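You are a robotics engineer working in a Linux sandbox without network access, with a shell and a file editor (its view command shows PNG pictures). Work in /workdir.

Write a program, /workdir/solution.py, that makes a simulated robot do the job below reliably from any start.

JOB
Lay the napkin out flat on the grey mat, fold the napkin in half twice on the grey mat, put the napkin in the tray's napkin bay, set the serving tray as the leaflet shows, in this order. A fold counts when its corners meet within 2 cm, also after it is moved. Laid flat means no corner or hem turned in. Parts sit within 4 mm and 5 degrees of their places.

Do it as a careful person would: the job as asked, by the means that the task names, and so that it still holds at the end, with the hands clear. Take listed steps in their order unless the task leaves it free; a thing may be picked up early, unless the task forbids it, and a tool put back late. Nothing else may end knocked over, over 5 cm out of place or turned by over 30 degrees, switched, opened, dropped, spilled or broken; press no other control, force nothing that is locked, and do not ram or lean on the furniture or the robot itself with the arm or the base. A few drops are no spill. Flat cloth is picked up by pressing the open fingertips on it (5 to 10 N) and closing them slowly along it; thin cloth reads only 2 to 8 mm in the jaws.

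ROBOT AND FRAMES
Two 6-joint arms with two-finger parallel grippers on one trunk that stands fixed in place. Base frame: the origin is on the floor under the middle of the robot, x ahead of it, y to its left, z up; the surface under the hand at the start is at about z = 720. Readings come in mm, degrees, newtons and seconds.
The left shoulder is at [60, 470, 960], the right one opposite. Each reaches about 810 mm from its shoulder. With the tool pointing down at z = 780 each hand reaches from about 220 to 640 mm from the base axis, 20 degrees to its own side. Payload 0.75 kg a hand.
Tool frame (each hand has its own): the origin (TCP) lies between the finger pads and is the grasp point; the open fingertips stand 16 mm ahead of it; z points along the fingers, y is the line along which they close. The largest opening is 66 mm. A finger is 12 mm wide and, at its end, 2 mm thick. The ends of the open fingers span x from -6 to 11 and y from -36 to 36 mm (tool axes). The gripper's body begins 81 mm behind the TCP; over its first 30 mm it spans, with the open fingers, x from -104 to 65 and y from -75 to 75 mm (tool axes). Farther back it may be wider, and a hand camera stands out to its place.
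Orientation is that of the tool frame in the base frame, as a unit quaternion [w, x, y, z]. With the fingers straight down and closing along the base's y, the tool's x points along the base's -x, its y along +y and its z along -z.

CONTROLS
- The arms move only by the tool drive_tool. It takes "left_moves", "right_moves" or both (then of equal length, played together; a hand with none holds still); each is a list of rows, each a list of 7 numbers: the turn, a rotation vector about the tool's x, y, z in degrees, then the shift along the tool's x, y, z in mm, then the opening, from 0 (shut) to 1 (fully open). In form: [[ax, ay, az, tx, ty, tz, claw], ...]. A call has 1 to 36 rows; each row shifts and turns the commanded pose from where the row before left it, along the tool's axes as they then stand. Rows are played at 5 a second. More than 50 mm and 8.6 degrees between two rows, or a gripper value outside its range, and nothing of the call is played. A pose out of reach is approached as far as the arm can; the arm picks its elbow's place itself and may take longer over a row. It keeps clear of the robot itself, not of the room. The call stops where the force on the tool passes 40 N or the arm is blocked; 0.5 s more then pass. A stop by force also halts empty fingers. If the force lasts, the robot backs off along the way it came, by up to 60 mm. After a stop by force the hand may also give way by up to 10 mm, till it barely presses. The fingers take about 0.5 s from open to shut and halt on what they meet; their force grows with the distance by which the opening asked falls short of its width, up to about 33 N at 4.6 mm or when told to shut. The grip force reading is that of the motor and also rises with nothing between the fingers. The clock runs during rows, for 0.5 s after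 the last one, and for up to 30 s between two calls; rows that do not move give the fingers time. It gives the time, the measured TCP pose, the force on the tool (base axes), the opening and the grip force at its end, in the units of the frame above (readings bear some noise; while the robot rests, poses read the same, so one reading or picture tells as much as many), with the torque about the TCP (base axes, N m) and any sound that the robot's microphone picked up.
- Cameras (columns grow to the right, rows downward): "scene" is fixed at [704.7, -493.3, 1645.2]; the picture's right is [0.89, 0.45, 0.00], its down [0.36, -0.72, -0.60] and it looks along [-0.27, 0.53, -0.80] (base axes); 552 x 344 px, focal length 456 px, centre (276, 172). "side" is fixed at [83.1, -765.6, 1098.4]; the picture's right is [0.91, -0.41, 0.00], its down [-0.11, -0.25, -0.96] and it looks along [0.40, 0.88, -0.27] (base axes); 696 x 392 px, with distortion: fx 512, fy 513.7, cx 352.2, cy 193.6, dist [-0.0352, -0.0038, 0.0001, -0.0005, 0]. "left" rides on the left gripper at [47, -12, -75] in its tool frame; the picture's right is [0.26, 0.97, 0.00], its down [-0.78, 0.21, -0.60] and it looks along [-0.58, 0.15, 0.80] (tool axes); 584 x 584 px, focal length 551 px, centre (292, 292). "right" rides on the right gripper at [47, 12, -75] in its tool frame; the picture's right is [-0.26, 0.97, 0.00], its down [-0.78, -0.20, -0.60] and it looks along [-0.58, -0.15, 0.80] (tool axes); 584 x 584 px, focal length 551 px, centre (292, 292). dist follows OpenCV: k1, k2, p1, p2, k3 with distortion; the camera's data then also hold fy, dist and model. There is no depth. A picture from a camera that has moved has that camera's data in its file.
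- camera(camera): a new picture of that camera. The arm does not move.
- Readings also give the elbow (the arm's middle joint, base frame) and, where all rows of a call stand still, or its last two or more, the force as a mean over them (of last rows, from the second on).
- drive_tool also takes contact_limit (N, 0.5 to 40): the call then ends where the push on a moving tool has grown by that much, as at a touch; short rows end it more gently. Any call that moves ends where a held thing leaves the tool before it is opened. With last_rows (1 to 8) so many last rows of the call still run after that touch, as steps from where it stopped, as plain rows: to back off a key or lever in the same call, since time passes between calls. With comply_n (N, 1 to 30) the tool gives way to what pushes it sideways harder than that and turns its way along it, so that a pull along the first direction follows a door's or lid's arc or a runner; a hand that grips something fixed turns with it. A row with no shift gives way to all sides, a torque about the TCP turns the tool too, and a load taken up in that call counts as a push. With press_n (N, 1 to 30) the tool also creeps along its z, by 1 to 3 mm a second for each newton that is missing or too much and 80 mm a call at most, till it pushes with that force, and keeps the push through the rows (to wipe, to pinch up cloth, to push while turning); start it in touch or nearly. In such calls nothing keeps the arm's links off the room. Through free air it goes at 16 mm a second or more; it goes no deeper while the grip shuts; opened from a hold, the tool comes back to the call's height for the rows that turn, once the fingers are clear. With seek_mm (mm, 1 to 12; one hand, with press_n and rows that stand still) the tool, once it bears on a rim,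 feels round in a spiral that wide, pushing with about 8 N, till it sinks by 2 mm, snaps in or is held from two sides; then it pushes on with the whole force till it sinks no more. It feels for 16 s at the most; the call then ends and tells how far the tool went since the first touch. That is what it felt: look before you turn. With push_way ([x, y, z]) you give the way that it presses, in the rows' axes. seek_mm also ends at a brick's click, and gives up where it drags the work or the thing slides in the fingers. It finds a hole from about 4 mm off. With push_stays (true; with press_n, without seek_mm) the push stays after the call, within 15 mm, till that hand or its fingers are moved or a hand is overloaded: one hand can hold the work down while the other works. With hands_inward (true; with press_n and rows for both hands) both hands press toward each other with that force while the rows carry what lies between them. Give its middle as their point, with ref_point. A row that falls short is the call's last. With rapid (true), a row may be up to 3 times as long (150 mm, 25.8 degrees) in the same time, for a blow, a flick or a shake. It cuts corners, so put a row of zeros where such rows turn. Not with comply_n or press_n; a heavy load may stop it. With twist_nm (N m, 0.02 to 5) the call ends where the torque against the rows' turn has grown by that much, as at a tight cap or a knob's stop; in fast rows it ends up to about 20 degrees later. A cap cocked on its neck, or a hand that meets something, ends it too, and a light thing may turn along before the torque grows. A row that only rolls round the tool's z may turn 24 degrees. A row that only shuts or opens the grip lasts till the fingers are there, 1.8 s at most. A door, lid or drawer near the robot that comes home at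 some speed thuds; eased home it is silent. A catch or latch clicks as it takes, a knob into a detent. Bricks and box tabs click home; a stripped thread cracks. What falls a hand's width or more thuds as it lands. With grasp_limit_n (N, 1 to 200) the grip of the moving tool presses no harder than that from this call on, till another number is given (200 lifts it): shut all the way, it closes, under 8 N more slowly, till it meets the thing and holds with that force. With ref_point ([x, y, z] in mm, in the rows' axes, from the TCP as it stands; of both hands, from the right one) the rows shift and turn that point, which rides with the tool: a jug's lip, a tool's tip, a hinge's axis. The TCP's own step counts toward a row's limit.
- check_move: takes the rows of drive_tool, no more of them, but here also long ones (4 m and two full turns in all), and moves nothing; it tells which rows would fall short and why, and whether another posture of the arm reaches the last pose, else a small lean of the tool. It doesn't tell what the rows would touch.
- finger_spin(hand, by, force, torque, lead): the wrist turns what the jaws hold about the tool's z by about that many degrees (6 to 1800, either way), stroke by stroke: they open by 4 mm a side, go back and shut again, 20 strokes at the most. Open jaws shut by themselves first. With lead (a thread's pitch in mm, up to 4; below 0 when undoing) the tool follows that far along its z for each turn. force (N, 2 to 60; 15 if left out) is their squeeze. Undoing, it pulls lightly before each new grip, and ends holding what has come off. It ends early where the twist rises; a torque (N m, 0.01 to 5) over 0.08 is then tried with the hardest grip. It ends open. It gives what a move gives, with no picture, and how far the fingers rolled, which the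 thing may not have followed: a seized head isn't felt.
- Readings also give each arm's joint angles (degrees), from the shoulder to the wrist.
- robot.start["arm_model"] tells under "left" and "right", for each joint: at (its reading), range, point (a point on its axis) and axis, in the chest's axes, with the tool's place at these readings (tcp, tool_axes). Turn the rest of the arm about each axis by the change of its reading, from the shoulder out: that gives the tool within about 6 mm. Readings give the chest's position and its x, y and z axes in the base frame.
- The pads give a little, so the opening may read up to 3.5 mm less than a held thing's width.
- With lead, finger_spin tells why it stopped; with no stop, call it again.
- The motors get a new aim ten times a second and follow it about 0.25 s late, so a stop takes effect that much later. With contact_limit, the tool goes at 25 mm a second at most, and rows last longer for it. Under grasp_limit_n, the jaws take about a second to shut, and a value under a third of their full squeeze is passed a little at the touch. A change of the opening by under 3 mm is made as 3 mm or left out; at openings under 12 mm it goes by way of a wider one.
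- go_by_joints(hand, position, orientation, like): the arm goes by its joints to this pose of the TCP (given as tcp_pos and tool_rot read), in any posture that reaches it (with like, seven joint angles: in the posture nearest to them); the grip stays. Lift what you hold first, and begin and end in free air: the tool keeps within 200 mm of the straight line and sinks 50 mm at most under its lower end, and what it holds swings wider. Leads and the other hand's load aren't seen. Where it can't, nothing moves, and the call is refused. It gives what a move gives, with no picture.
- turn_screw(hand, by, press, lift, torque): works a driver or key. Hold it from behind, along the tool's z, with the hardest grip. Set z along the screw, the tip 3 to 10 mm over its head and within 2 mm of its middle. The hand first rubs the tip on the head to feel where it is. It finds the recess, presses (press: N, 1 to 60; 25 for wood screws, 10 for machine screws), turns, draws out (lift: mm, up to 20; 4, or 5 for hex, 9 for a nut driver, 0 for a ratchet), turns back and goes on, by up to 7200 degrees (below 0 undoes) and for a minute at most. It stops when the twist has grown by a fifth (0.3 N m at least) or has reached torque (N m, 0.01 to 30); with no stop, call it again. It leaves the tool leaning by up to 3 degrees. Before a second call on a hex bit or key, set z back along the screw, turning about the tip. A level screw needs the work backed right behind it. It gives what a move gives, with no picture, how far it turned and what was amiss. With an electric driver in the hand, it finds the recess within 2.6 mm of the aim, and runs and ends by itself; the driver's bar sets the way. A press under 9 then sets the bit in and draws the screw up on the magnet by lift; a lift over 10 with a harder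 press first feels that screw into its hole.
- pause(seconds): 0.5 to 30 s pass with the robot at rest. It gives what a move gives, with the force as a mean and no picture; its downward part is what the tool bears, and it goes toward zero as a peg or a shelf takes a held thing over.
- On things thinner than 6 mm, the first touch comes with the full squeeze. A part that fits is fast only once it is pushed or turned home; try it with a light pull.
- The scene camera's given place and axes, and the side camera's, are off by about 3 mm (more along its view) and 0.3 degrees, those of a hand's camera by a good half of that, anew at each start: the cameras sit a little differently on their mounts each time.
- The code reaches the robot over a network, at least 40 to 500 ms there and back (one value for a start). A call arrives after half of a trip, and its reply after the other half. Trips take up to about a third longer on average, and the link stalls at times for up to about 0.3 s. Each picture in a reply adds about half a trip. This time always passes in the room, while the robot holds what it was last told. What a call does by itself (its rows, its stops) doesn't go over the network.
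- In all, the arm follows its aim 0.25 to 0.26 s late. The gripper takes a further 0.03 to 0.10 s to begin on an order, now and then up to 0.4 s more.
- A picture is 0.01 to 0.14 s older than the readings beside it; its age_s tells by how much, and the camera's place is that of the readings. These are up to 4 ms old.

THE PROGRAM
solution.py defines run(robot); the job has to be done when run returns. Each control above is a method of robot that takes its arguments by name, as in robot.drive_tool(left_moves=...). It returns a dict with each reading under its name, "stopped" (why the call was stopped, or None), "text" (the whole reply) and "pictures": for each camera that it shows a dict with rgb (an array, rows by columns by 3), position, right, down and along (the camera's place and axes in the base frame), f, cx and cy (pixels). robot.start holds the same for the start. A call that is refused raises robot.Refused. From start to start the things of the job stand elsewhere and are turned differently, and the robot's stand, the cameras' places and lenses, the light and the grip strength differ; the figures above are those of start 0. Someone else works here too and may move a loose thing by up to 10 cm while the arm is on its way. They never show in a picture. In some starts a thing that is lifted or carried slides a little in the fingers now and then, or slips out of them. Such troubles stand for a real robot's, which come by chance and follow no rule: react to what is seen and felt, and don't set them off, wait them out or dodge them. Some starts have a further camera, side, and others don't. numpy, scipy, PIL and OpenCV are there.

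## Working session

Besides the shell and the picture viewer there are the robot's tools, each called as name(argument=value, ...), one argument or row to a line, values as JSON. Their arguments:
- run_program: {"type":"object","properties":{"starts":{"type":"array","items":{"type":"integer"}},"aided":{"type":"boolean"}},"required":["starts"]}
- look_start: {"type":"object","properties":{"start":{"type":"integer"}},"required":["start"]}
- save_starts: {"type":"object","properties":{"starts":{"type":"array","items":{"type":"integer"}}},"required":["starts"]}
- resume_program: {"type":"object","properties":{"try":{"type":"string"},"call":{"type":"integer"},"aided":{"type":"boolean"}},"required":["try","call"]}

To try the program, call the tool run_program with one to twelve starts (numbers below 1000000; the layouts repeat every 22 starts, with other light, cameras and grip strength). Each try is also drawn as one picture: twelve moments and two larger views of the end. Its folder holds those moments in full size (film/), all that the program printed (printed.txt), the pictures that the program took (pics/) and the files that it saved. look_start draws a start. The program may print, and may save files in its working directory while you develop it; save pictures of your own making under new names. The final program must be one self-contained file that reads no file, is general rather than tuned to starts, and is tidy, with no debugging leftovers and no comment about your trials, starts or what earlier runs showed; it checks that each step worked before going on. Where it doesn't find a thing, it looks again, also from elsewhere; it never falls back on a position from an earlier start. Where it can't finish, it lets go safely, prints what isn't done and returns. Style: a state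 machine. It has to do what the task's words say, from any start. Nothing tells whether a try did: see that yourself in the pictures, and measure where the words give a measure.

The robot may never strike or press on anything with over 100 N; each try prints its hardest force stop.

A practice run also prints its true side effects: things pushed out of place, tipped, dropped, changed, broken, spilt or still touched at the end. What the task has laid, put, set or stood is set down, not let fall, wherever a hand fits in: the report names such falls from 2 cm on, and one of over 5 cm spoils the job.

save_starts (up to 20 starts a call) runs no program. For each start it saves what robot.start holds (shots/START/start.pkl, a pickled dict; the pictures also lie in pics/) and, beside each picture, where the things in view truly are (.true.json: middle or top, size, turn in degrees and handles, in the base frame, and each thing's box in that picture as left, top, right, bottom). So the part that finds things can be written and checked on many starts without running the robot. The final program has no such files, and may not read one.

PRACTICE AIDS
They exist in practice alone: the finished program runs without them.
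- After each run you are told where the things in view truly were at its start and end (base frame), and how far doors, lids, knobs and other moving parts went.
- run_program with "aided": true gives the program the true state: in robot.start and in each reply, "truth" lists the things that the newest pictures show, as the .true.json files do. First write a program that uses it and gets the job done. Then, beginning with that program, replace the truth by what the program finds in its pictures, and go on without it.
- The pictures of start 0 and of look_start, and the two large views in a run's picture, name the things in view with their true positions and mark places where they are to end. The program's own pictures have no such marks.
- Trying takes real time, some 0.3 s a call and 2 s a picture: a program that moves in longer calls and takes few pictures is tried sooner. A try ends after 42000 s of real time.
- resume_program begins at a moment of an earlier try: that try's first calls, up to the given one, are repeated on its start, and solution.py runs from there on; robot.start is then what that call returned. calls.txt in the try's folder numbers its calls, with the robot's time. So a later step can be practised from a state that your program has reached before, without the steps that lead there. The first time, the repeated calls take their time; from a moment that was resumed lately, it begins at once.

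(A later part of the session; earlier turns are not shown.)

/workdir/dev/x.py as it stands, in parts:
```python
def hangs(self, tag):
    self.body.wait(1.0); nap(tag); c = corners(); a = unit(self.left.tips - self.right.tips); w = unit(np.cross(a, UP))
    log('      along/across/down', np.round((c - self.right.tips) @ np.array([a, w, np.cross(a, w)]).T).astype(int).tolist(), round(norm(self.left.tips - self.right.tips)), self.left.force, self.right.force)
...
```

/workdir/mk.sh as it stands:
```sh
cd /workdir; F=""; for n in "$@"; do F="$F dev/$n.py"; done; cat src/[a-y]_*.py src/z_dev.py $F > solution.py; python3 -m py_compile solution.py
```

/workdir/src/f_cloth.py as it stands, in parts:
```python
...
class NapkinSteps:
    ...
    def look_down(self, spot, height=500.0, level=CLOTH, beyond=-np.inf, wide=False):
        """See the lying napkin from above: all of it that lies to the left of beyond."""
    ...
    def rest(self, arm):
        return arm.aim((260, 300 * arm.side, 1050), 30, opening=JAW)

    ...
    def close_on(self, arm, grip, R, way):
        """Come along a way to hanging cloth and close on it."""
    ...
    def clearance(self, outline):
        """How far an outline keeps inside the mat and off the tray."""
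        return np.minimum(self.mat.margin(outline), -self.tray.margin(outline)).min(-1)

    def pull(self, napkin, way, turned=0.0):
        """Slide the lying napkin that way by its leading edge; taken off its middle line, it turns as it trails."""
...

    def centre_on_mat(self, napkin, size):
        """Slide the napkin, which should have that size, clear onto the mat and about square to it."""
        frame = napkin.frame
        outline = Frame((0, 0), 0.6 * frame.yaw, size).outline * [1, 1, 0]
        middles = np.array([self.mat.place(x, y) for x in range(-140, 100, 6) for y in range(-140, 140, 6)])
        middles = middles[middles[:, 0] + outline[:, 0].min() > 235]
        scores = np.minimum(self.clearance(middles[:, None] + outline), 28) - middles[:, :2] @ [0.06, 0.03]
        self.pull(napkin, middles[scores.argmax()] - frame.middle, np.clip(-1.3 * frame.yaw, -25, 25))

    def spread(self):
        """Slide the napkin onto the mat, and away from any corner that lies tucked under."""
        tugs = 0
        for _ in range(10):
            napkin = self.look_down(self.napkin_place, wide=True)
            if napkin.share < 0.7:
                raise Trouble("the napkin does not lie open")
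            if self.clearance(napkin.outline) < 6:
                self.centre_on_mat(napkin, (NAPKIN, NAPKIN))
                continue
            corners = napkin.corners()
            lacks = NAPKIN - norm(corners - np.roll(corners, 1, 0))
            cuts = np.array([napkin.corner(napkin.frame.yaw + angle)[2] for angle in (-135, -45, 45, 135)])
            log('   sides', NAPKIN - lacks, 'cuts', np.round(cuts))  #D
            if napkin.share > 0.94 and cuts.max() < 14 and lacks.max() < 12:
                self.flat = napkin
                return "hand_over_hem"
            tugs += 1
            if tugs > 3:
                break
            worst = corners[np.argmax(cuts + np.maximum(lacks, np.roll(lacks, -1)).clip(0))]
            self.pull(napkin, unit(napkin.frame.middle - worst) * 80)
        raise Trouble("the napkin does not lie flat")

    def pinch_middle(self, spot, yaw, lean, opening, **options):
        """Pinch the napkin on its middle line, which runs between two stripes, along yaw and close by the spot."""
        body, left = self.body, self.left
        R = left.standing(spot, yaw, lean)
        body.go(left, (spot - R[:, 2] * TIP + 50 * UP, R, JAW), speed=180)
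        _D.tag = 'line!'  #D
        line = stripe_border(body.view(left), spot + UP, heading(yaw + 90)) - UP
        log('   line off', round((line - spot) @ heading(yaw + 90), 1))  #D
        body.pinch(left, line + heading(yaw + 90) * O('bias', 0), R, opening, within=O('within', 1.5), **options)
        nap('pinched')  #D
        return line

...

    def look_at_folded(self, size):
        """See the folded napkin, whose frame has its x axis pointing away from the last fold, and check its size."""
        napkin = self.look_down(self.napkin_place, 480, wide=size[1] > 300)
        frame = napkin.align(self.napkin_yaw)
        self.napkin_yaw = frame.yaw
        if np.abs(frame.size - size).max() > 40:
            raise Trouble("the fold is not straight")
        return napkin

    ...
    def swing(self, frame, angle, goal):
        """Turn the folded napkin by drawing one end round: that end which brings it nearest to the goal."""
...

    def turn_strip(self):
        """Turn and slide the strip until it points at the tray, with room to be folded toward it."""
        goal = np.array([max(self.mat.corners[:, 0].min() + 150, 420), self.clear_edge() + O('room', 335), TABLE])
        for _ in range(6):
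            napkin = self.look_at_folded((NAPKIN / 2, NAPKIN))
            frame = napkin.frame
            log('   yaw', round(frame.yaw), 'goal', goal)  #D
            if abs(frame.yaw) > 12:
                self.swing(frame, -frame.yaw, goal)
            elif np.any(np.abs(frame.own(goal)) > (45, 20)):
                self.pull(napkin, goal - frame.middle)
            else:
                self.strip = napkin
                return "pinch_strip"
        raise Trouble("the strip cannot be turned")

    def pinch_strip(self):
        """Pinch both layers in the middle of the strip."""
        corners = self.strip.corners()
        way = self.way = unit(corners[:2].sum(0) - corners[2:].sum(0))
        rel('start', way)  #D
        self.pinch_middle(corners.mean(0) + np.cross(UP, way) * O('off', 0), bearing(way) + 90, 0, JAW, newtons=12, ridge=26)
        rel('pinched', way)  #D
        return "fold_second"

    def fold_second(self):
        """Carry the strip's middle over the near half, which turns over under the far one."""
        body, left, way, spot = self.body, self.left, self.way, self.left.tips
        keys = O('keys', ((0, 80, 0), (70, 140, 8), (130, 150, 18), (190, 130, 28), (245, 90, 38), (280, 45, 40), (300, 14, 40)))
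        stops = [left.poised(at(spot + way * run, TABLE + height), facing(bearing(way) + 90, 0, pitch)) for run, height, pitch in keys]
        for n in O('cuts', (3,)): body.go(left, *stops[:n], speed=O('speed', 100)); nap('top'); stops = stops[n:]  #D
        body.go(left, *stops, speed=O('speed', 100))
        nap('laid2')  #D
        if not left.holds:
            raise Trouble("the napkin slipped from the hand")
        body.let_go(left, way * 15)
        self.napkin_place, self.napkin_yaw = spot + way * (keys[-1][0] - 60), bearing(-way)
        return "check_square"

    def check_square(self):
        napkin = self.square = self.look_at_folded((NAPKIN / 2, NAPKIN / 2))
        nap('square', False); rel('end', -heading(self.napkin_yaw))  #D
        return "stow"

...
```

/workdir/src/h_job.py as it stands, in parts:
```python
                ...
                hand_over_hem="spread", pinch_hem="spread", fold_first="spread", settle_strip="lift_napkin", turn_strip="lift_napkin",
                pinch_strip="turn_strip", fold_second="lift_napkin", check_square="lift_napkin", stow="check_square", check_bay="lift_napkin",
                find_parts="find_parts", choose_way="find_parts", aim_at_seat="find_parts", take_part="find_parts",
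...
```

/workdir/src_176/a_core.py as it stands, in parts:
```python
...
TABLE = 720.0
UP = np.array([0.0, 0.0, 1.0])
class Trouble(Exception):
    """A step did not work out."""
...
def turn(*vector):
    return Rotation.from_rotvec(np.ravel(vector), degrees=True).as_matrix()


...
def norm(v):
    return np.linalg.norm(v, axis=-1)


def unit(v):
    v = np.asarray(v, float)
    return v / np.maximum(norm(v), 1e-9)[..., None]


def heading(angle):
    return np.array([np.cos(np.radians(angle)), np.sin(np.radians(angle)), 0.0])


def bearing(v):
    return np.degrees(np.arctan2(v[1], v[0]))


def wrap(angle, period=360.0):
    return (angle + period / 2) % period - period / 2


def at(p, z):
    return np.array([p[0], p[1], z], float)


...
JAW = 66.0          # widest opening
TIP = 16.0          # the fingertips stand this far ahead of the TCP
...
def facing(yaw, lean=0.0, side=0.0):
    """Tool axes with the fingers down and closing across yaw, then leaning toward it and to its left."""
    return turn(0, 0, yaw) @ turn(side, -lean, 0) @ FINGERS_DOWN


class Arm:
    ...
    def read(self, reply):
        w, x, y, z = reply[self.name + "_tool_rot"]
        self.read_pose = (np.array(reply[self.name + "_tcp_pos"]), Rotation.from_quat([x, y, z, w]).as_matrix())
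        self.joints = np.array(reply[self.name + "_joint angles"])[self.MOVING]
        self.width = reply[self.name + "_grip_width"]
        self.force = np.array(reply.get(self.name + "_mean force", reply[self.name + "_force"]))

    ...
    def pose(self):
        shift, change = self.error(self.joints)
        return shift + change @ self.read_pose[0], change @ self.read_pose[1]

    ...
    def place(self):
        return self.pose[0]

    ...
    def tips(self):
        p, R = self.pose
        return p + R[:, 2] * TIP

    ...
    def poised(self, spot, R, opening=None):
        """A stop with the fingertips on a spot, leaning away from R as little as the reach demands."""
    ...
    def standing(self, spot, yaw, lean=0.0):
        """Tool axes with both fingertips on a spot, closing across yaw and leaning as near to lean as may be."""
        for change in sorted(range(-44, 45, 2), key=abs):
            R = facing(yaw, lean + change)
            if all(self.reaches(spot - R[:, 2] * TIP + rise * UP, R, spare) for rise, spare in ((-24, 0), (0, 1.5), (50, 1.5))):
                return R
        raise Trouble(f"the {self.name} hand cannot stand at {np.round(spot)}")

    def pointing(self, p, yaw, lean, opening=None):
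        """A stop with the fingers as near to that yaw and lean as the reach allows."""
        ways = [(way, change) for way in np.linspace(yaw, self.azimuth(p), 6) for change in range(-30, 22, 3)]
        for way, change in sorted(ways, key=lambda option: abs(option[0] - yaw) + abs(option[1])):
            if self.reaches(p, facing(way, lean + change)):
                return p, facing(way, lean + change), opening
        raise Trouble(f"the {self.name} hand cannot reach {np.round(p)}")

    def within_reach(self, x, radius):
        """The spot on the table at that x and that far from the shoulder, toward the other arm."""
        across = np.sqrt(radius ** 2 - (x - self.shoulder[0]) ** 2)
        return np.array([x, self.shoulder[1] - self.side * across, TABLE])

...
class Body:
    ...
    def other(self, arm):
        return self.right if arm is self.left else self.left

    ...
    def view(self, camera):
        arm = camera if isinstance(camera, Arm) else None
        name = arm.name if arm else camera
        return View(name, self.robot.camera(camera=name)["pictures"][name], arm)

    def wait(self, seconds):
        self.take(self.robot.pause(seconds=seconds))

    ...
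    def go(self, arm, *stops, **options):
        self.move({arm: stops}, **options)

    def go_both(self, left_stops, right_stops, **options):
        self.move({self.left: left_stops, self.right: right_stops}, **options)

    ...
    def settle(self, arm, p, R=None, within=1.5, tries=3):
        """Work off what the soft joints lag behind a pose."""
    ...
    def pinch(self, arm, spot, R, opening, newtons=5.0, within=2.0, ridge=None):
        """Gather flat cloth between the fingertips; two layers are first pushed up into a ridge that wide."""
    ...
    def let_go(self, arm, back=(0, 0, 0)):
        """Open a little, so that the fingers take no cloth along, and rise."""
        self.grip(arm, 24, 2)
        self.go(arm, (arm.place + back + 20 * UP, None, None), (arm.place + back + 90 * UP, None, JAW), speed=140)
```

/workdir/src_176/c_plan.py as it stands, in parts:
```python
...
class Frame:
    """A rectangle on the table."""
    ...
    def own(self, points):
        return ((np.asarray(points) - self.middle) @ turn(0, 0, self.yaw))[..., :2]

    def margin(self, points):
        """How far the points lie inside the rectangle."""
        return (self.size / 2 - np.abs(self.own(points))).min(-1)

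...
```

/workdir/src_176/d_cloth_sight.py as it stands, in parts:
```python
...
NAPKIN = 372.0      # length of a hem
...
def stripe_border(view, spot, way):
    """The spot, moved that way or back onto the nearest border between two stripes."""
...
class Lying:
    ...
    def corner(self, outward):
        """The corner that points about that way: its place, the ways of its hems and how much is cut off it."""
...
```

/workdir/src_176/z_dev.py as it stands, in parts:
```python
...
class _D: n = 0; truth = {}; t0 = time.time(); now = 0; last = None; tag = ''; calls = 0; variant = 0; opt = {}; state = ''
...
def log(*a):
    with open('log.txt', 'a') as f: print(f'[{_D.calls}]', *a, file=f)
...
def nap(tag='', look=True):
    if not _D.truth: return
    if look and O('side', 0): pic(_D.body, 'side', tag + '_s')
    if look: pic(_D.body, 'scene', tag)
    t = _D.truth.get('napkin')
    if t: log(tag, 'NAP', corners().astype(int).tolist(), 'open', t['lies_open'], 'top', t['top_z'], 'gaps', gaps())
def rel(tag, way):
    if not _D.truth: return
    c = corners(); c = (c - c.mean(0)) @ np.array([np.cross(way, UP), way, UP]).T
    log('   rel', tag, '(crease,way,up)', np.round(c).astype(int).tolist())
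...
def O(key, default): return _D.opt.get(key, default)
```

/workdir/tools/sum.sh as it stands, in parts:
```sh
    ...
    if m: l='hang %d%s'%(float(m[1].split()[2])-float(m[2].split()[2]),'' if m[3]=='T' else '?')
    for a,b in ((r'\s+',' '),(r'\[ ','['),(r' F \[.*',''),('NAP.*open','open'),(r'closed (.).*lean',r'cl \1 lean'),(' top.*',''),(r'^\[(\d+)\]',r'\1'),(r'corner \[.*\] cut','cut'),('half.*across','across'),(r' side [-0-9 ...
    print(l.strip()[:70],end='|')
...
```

resume_program(
  try="161_start19",
  call=135,
  aided=true,
)

```text
start 19: the program ran to its end; ended at 314 s after 33 calls; force stops 0; side effects: table napkin is still touched; picture: runs/180_start19/film.png
truly, at the start (base frame, mm): napkin middle [420.0, 146.0, 747.0], its own corners [[342.0, 254.0, 727.0], [356.0, 82.0, 727.0], [413.0, 136.0, 797.0], [521.0, 231.0, 727.0]], 21% lying open; grey mat top [568.0, 520.0, 720.0], turned -90.0 degrees; tray's napkin bay top [410.0, 154.0, 726.0], turned -97.0 degrees; serving tray middle [450.0, 149.0, 730.0], turned -97.0 degrees; oil cruet middle [643.0, -55.0, 767.0], turned 118.0 degrees; yellow stopper middle [480.0, -200.0, 733.0], turned 96.0 degrees; salt pot middle [551.0, -117.0, 743.0], turned -176.0 degrees; blue lid middle [619.0, -153.0, 732.0], turned 159.0 degrees; oregano pot middle [432.0, -135.0, 743.0], turned -17.0 degrees; green lid middle [403.0, -212.0, 732.0], turned -81.0 degrees; pepper pot middle [362.0, -96.0, 743.0], turned -104.0 degrees; black lid middle [310.0, -164.0, 732.0], turned 85.0 degrees
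truly, at the end (base frame, mm): napkin middle [578.0, 253.0, 906.0], its own corners [[646.0, 415.0, 795.0], [615.0, 415.0, 795.0], [504.0, 69.0, 852.0], [535.0, 65.0, 852.0]], 10% lying open; grey mat top [568.0, 520.0, 720.0], turned -90.0 degrees; tray's napkin bay top [411.0, 154.0, 726.0], turned -97.0 degrees; serving tray middle [450.0, 150.0, 730.0], turned -97.0 degrees; oil cruet middle [643.0, -55.0, 767.0], turned 118.0 degrees; yellow stopper middle [480.0, -200.0, 733.0], turned 96.0 degrees; salt pot middle [551.0, -117.0, 743.0], turned -176.0 degrees; blue lid middle [619.0, -153.0, 732.0], turned 159.0 degrees; oregano pot middle [432.0, -135.0, 743.0], turned -17.0 degrees; green lid middle [403.0, -212.0, 732.0], turned -81.0 degrees; pepper pot middle [362.0, -96.0, 743.0], turned -104.0 degrees; black lid middle [310.0, -164.0, 732.0], turned 85.0 degrees; tray leaflet middle [813.0, -27.0, 853.0], turned -91.0 degrees
```

```bash
cd /workdir; cut -c1-200 runs/180_start19/log.txt | sed 's/NAP.*open//'; python3 tools/row.py "180" 19 "m-14_s m10_s s55_s w_s" "(550,270,880)" "(250,550,-170,130)" 380
```

```text
[135] options {'troubles': 0, 'start': 19, 'state': '/workdir/runs/161_start19/s0135_fold_first.pkl', 'begin': 'test', 'side': 1}
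[135] == test t=0 real=0
[140] h0  0.08 top 976.0 gaps [20, 366, 30, 371, 379, 360]
[140]       along/across/down [[327, 6, 169], [315, -10, 167], [-50, -23, 142], [-44, 7, 145]] 319 [-14.6   0.1  -3.8] [ 8.   9.4 -5.7]
[144] m-14  0.11 top 970.0 gaps [15, 367, 34, 370, 377, 362]
[144]       along/across/down [[321, 5, 168], [312, -8, 169], [-54, -25, 143], [-49, 9, 145]] 307 [16.5 -1.2  2.4] [ 7.   7.8 -5. ]
[148] m10  0.08 top 976.0 gaps [22, 366, 29, 371, 379, 360]
[148]       along/across/down [[328, 10, 169], [316, -9, 165], [-49, -21, 143], [-43, 7, 145]] 324 [-15.2  -1.2  -4.3] [ 4.3  5.8 -4. ]
[152] m0  0.08 top 971.0 gaps [20, 366, 31, 372, 378, 361]
[152]       along/across/down [[327, 10, 169], [316, -7, 168], [-49, -24, 144], [-44, 7, 147]] 320 [18.5 -1.1  2.5] [ 3.9  4.7 -3.5]
[153]    SHORT left hand  row 3 (row 3: the arm is stretched; short by 16.0 mm and 0.0 degrees)
[156] s35  0.09 top 989.0 gaps [23, 368, 32, 372, 379, 362]
[156]       along/across/down [[327, 21, 169], [318, 0, 168], [-49, -24, 146], [-44, 8, 147]] 321 [-6.5  0.  -0.4] [-6.9 -6.8  2.2]
[157]    SHORT left hand  row 2 (row 2: the arm is stretched; short by 23.0 mm and 0.0 degrees)
[160] s55  0.1 top 988.0 gaps [26, 368, 34, 370, 378, 362]
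[160]       along/across/down [[326, 20, 169], [318, -5, 168], [-49, -28, 146], [-44, 6, 147]] 320 [-5.5  0.  -0.3] [-7.9 -7.3  2.2]
[161]    SHORT left hand  row 1 (row 1: the arm is stretched; short by 58.0 mm and 0.0 degrees)
[164] v  0.1 top 1026.0 gaps [31, 367, 32, 371, 378, 362]
[164]       along/across/down [[328, 27, 168], [320, -3, 170], [-47, -23, 149], [-42, 9, 149]] 320 [-4.4  0.1  0.2] [ 4.3  4.4 -4.7]
[168] w  0.1 top 1033.0 gaps [31, 367, 31, 371, 378, 363]
[168]       along/across/down [[330, 26, 168], [322, -4, 169], [-45, -20, 150], [-41, 11, 150]] 321 [-0.7 -0.   0.5] [ 3.5  3.8 -2.5]
[168] == end t=313.7 real=238
```

View /workdir/view/m.png

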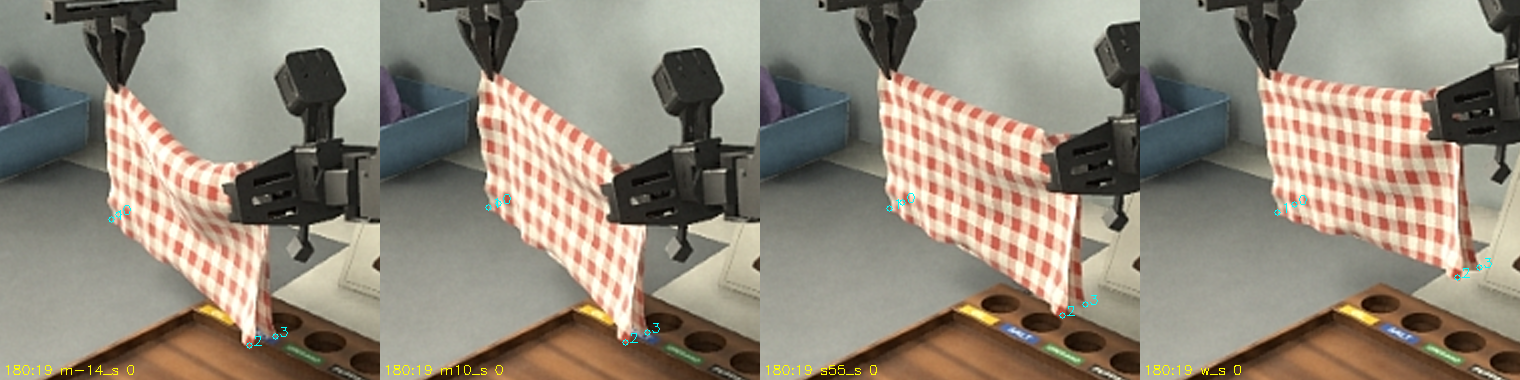

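```bash
cd /workdir && python3 - <<'E'
s=open('src/f_cloth.py').read()
i=s.index('    def pinch_middle(self'); j=s.index('    def look_at_folded(self')
s=s[:i]+'''    def pinch_middle(self, spot, yaw, lean, opening, aside=0.0, **options):
        """Pinch the napkin on its middle line, which runs between two stripes, along yaw and close by the spot."""
        body, left = self.body, self.left
        R = left.standing(spot, yaw, lean)
        body.go(left, (spot - R[:, 2] * TIP + 50 * UP, R, JAW), speed=180)
        _D.tag = 'line!'  #D
        line = stripe_border(body.view(left), spot + UP - heading(yaw + 90) * aside, heading(yaw + 90)) - UP
        log('   line off', round((line - spot) @ heading(yaw + 90), 1), 'aside', round(aside, 1))  #D
        body.pinch(left, line + heading(yaw + 90) * aside, R, opening, within=1.5, **options)
        nap('pinched')  #D
        return line

    def hand_over(self, spot, height, radius, lean, below, before):
        """Lift the pinched edge, bring it that close to the right shoulder and take it there beside the left fingers."""
        body, left, right, crease = self.body, self.left, self.right, self.crease
        meeting = next(p for p in spot - np.outer(range(4, 500, 2), crease) if norm((p - right.shoulder)[:2]) < radius)
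        raised, R = at(meeting, TABLE + height), left.pose[1]
        grip, level, _ = right.pointing(raised - below * UP - before * crease, bearing(crease), lean)
        body.go_both([left.poised(at(spot, TABLE + height / 2), R), left.poised(at(spot, TABLE + height), R),
                      left.poised(raised, facing(bearing(-crease), 35))],
                     [(grip - level[:, 2] * gap, level, JAW) for gap in (170, 140, 100)], speed=110)
        body.settle(left, raised - left.pose[1][:, 2] * TIP, tries=1)
        nap('offered')  #D
        self.close_on(right, left.tips - below * UP - before * crease, level, level[:, 2] * 85)
        body.grip(left, 40, 2)
        body.go(left, (left.place + crease * 40 + 60 * UP, None, JAW))

    def hand_over_hem(self):
        """Pinch the middle of the right hem and give it, doubled, to the right hand."""
        corners = self.flat.corners()
        hem = corners[:2].mean(0)
        self.crease = unit(corners[2:].mean(0) - hem)
        spot = self.pinch_middle(hem + self.crease * 14, bearing(self.crease) - 180, 15, 40)
        self.hand_over(spot, height=215, radius=766, lean=76, below=20, before=3)
        return "pinch_hem"

    def far_hem(self, length):
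        """The middle of the hem that lies that far from the right hand, and the way out across it."""
        right = self.right
        napkin = self.look_down(right.tips + self.crease * length * 0.7, beyond=right.tips[1] + length * 0.6)
        far, near = (napkin.corner(bearing(self.crease) + angle)[0] for angle in (-40, 40))
        along, spot = unit(far - near), (far + near) / 2
        out = np.cross(UP, along)
        log('   corners', far, near, round(norm(far - near)))  #D
        if abs(norm(far - near) - NAPKIN) > 80:
            raise Trouble("the left hem does not lie open")
        hem = napkin.outline[np.abs((napkin.outline - spot) @ along) < 18]
        return spot + out * np.percentile((hem - spot) @ out, 85), out

    def pinch_hem(self):
        """Pinch the middle of the left hem too."""
        spot, out = self.far_hem(NAPKIN)
        self.pinch_middle(spot - out * 16, bearing(out), 0, 40)
        return "fold_first"

    def fold(self, length, span, rise, pitch):
        """Lift the napkin by the line between the hands and draw it down taut, so that the halves lie on each other."""
        body, left, right = self.body, self.left, self.right
        far, near = right.within_reach(575, 762), right.within_reach(338, 712)
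        way = unit(near - far)
        crease = np.cross(way, UP)
        R = turn(0, 0, wrap(bearing(crease) - bearing(left.pose[1][:, 1]) + 90, 180)) @ left.pose[1]

        def pair(share, height):
            grip = at(far + (near - far) * share, TABLE + height)
            lean = np.interp(height, (34, 56, 80), (50, 60, 72))
            ahead = span + TIP * np.sin(np.radians(lean))
            return left.poised(grip + crease * ahead + rise * UP, R), right.pointing(grip, bearing(crease), lean)

        level = right.tips + unit(at(left.tips - right.tips, 0)) * span + rise * UP
        body.go(left, left.poised(level, left.pose[1]), speed=130)
        body.go_both([left.poised(at(level, TABLE + 205 + rise), left.pose[1]), pair(0.0, 205)[0]],
                     [right.pointing(at(right.place, TABLE + 205), bearing(self.crease), 72), pair(0.0, 205)[1]], speed=130)
        body.wait(1.0)
        hangs(self); log('   span', round(norm(left.tips - right.tips)), round(span), left.force, right.force, left.width, right.width)  #D
        body.go_both(*zip(*[pair(*key) for key in ((0.05, 165), (0.25, 140), (0.55, 110), (0.8, 70), (1.0, 36))]), speed=100)
        nap('laid')  #D
        if not left.holds or not right.holds:
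            raise Trouble("the napkin slipped from a hand")
        body.grip(right, 30, 2)
        body.go(right, (right.place - right.pose[1][:, 2] * 70 + 30 * UP, right.pose[1], None), speed=150)
        body.go(right, self.rest(right), speed=230)
        nap('free')  #D
        body.go(left, left.poised(at(left.tips + way * 20, TABLE + 16), turn(crease * pitch) @ left.pose[1]), speed=80)
        body.let_go(left, way * 15)
        self.napkin_place, self.napkin_yaw = near + crease * length / 2 - way * NAPKIN / 4, bearing(-way)

    def fold_first(self):
        self.fold(NAPKIN, span=NAPKIN - 55, rise=10, pitch=0)
        return "settle_strip"

'''+s[j:]
i=s.index('    def turn_strip(self'); j=s.index('    def check_square(self')
s=s[:i]+'''    def turn_strip(self):
        """Turn and slide the strip until its fold faces the right arm."""
        size = (NAPKIN / 2, NAPKIN)
        goal = self.free_spot(68, size, least=300)
        for _ in range(6):
            napkin = self.look_at_folded(size)
            frame = napkin.frame
            angle = wrap(68 - frame.yaw)
            log('   yaw', round(frame.yaw), 'goal', goal)  #D
            if abs(angle) > 10:
                self.swing(frame, np.clip(angle, -O('swing', 95), O('swing', 95)), goal)
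            elif np.any(np.abs(frame.own(goal)) > (70, 50)) or self.tray.margin(frame.place(-size[0] / 2, 0)) > -25:
                self.pull(napkin, goal - frame.middle)
            else:
                self.strip = napkin
                return "hand_over_fold"
        raise Trouble("the strip cannot be turned")

    def hand_over_fold(self):
        """Pinch the middle of the first fold and give it to the right hand."""
        corners = self.strip.corners()
        middle = corners[[0, 3]].mean(0)
        self.crease = unit(corners[1:3].mean(0) - middle)
        rel('start', np.cross(UP, self.crease))  #D
        spot = self.pinch_middle(middle + self.crease * O('c_in', 28), bearing(self.crease) - 180, 15, 40)
        self.hand_over(spot, height=O('c_h', 95), radius=756, lean=66, below=12, before=14)
        return "pinch_hems"

    def pinch_hems(self):
        """Pinch both hems of the strip in their middle."""
        spot, out = self.far_hem(NAPKIN / 2)
        self.pinch_middle(spot - out * O('h_in', 24), bearing(out), 0, JAW, newtons=12, ridge=26)
        return "fold_second"

    def fold_second(self):
        log('   apart', norm(self.left.tips - self.right.tips))  #D
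        self.fold(NAPKIN / 2, span=O('span2', 128), rise=O('rise2', -6), pitch=35)
        return "check_square"

'''+s[j:]
i=s.index('    def centre_on_mat(self'); j=s.index('    def spread(self')
s=s[:i]+'''    def free_spot(self, yaw, size, least=0.0):
        """The handiest middle, from that y on, for a napkin of that size and yaw to lie clear on the mat."""
        outline = Frame((0, 0), yaw, size).outline * [1, 1, 0]
        middles = np.array([self.mat.place(x, y) for x in range(-140, 100, 6) for y in range(-140, 140, 6)])
        middles = middles[(middles[:, 0] + outline[:, 0].min() > 235) & (middles[:, 1] > least)]
        return middles[np.argmax(np.minimum(self.clearance(middles[:, None] + outline), 28) - middles[:, :2] @ [0.06, 0.03])]

    def centre_on_mat(self, napkin, size):
        """Slide the napkin, which should have that size, clear onto the mat and about square to it."""
        frame = napkin.frame
        self.pull(napkin, self.free_spot(0.6 * frame.yaw, size) - frame.middle, np.clip(-1.3 * frame.yaw, -25, 25))

'''+s[j:]
open('src/f_cloth.py','w').write(s)
s=open('src/h_job.py').read()
s=s.replace('pinch_strip="turn_strip",','hand_over_fold="turn_strip", pinch_hems="turn_strip",')
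open('src/h_job.py','w').write(s)
open('src/z_dev.py','a').write('''def hangs(job, tag='hang'):
    if not _D.truth: return
    nap(tag); c = corners(); a = unit(at(job.left.tips - job.right.tips, 0))
    log('      along/across/down', np.round((c - job.left.tips) @ np.array([a, np.cross(a, UP), -UP]).T).astype(int).tolist())
''')
E
sh mk.sh main; python3 tools/q.py - "[(161,19,'turn_strip',0,{'side':1,'until':'stow'})]"
```

```text
161_start19 166
```

resume_program(
  try="161_start19",
  call=166,
  aided=true,
)

```text
start 19: the program ran to its end; ended at 326 s after 4 calls; force stops 0; side effects: none; picture: runs/181_start19/film.png
truly, at the start (base frame, mm): napkin middle [420.0, 146.0, 747.0], its own corners [[342.0, 254.0, 727.0], [356.0, 82.0, 727.0], [413.0, 136.0, 797.0], [521.0, 231.0, 727.0]], 21% lying open; grey mat top [568.0, 520.0, 720.0], turned -90.0 degrees; tray's napkin bay top [410.0, 154.0, 726.0], turned -97.0 degrees; serving tray middle [450.0, 149.0, 730.0], turned -97.0 degrees; oil cruet middle [643.0, -55.0, 767.0], turned 118.0 degrees; yellow stopper middle [480.0, -200.0, 733.0], turned 96.0 degrees; salt pot middle [551.0, -117.0, 743.0], turned -176.0 degrees; blue lid middle [619.0, -153.0, 732.0], turned 159.0 degrees; oregano pot middle [432.0, -135.0, 743.0], turned -17.0 degrees; green lid middle [403.0, -212.0, 732.0], turned -81.0 degrees; pepper pot middle [362.0, -96.0, 743.0], turned -104.0 degrees; black lid middle [310.0, -164.0, 732.0], turned 85.0 degrees
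truly, at the end (base frame, mm): napkin middle [496.0, 516.0, 722.0], its own corners [[634.0, 672.0, 724.0], [629.0, 660.0, 721.0], [519.0, 307.0, 721.0], [527.0, 316.0, 727.0]], 51% lying open; grey mat top [568.0, 520.0, 720.0], turned -90.0 degrees; tray's napkin bay top [411.0, 154.0, 726.0], turned -97.0 degrees; serving tray middle [450.0, 150.0, 730.0], turned -97.0 degrees; oil cruet middle [643.0, -55.0, 767.0], turned 118.0 degrees; yellow stopper middle [480.0, -200.0, 733.0], turned 96.0 degrees; salt pot middle [551.0, -117.0, 743.0], turned -176.0 degrees; blue lid middle [619.0, -153.0, 732.0], turned 159.0 degrees; oregano pot middle [432.0, -135.0, 743.0], turned -17.0 degrees; green lid middle [403.0, -212.0, 732.0], turned -81.0 degrees; pepper pot middle [362.0, -96.0, 743.0], turned -104.0 degrees; black lid middle [310.0, -164.0, 732.0], turned 85.0 degrees; olive oil tin middle [362.0, -375.0, 740.0], turned 0.0 degrees; caper jar middle [493.0, -375.0, 753.0], turned -90.0 degrees; brown carton left wall middle [418.0, -540.0, 728.0], turned to 2.0 degrees (shut 90.0, open 0.0)
truly, parts that move: brown carton left wall turns from 90 (shut) to 0 (open) degrees: 2 at the start, 2 to 2 on the way, 2 at the end
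turn_strip: the left hand cannot stand at [804. 421. 720.]
```

```bash
cd /workdir; cut -c1-200 runs/181_start19/log.txt | sed 's/NAP.*open//'
```

```text
[166] options {'troubles': 0, 'start': 19, 'state': '/workdir/runs/161_start19/s0166_turn_strip.pkl', 'side': 1, 'until': 'stow'}
[166] == turn_strip t=0 real=0
[170]    seen  0.51 top 734.0 gaps [13, 369, 13, 371, 382, 358]
[170]    views 2 share 0.5 size [192.5 386.3] yaw -16.3 at [493.7 516.5]
[170]    yaw -16 goal [534. 442. 720.]
[170]    swing 84 [449.  363.8 720. ] [804.2 421.  720. ] to [656.6 480.6 720. ]
[170] !! turn_strip the left hand cannot stand at [804. 421. 720.]
[170] == end t=325.4 real=6
```

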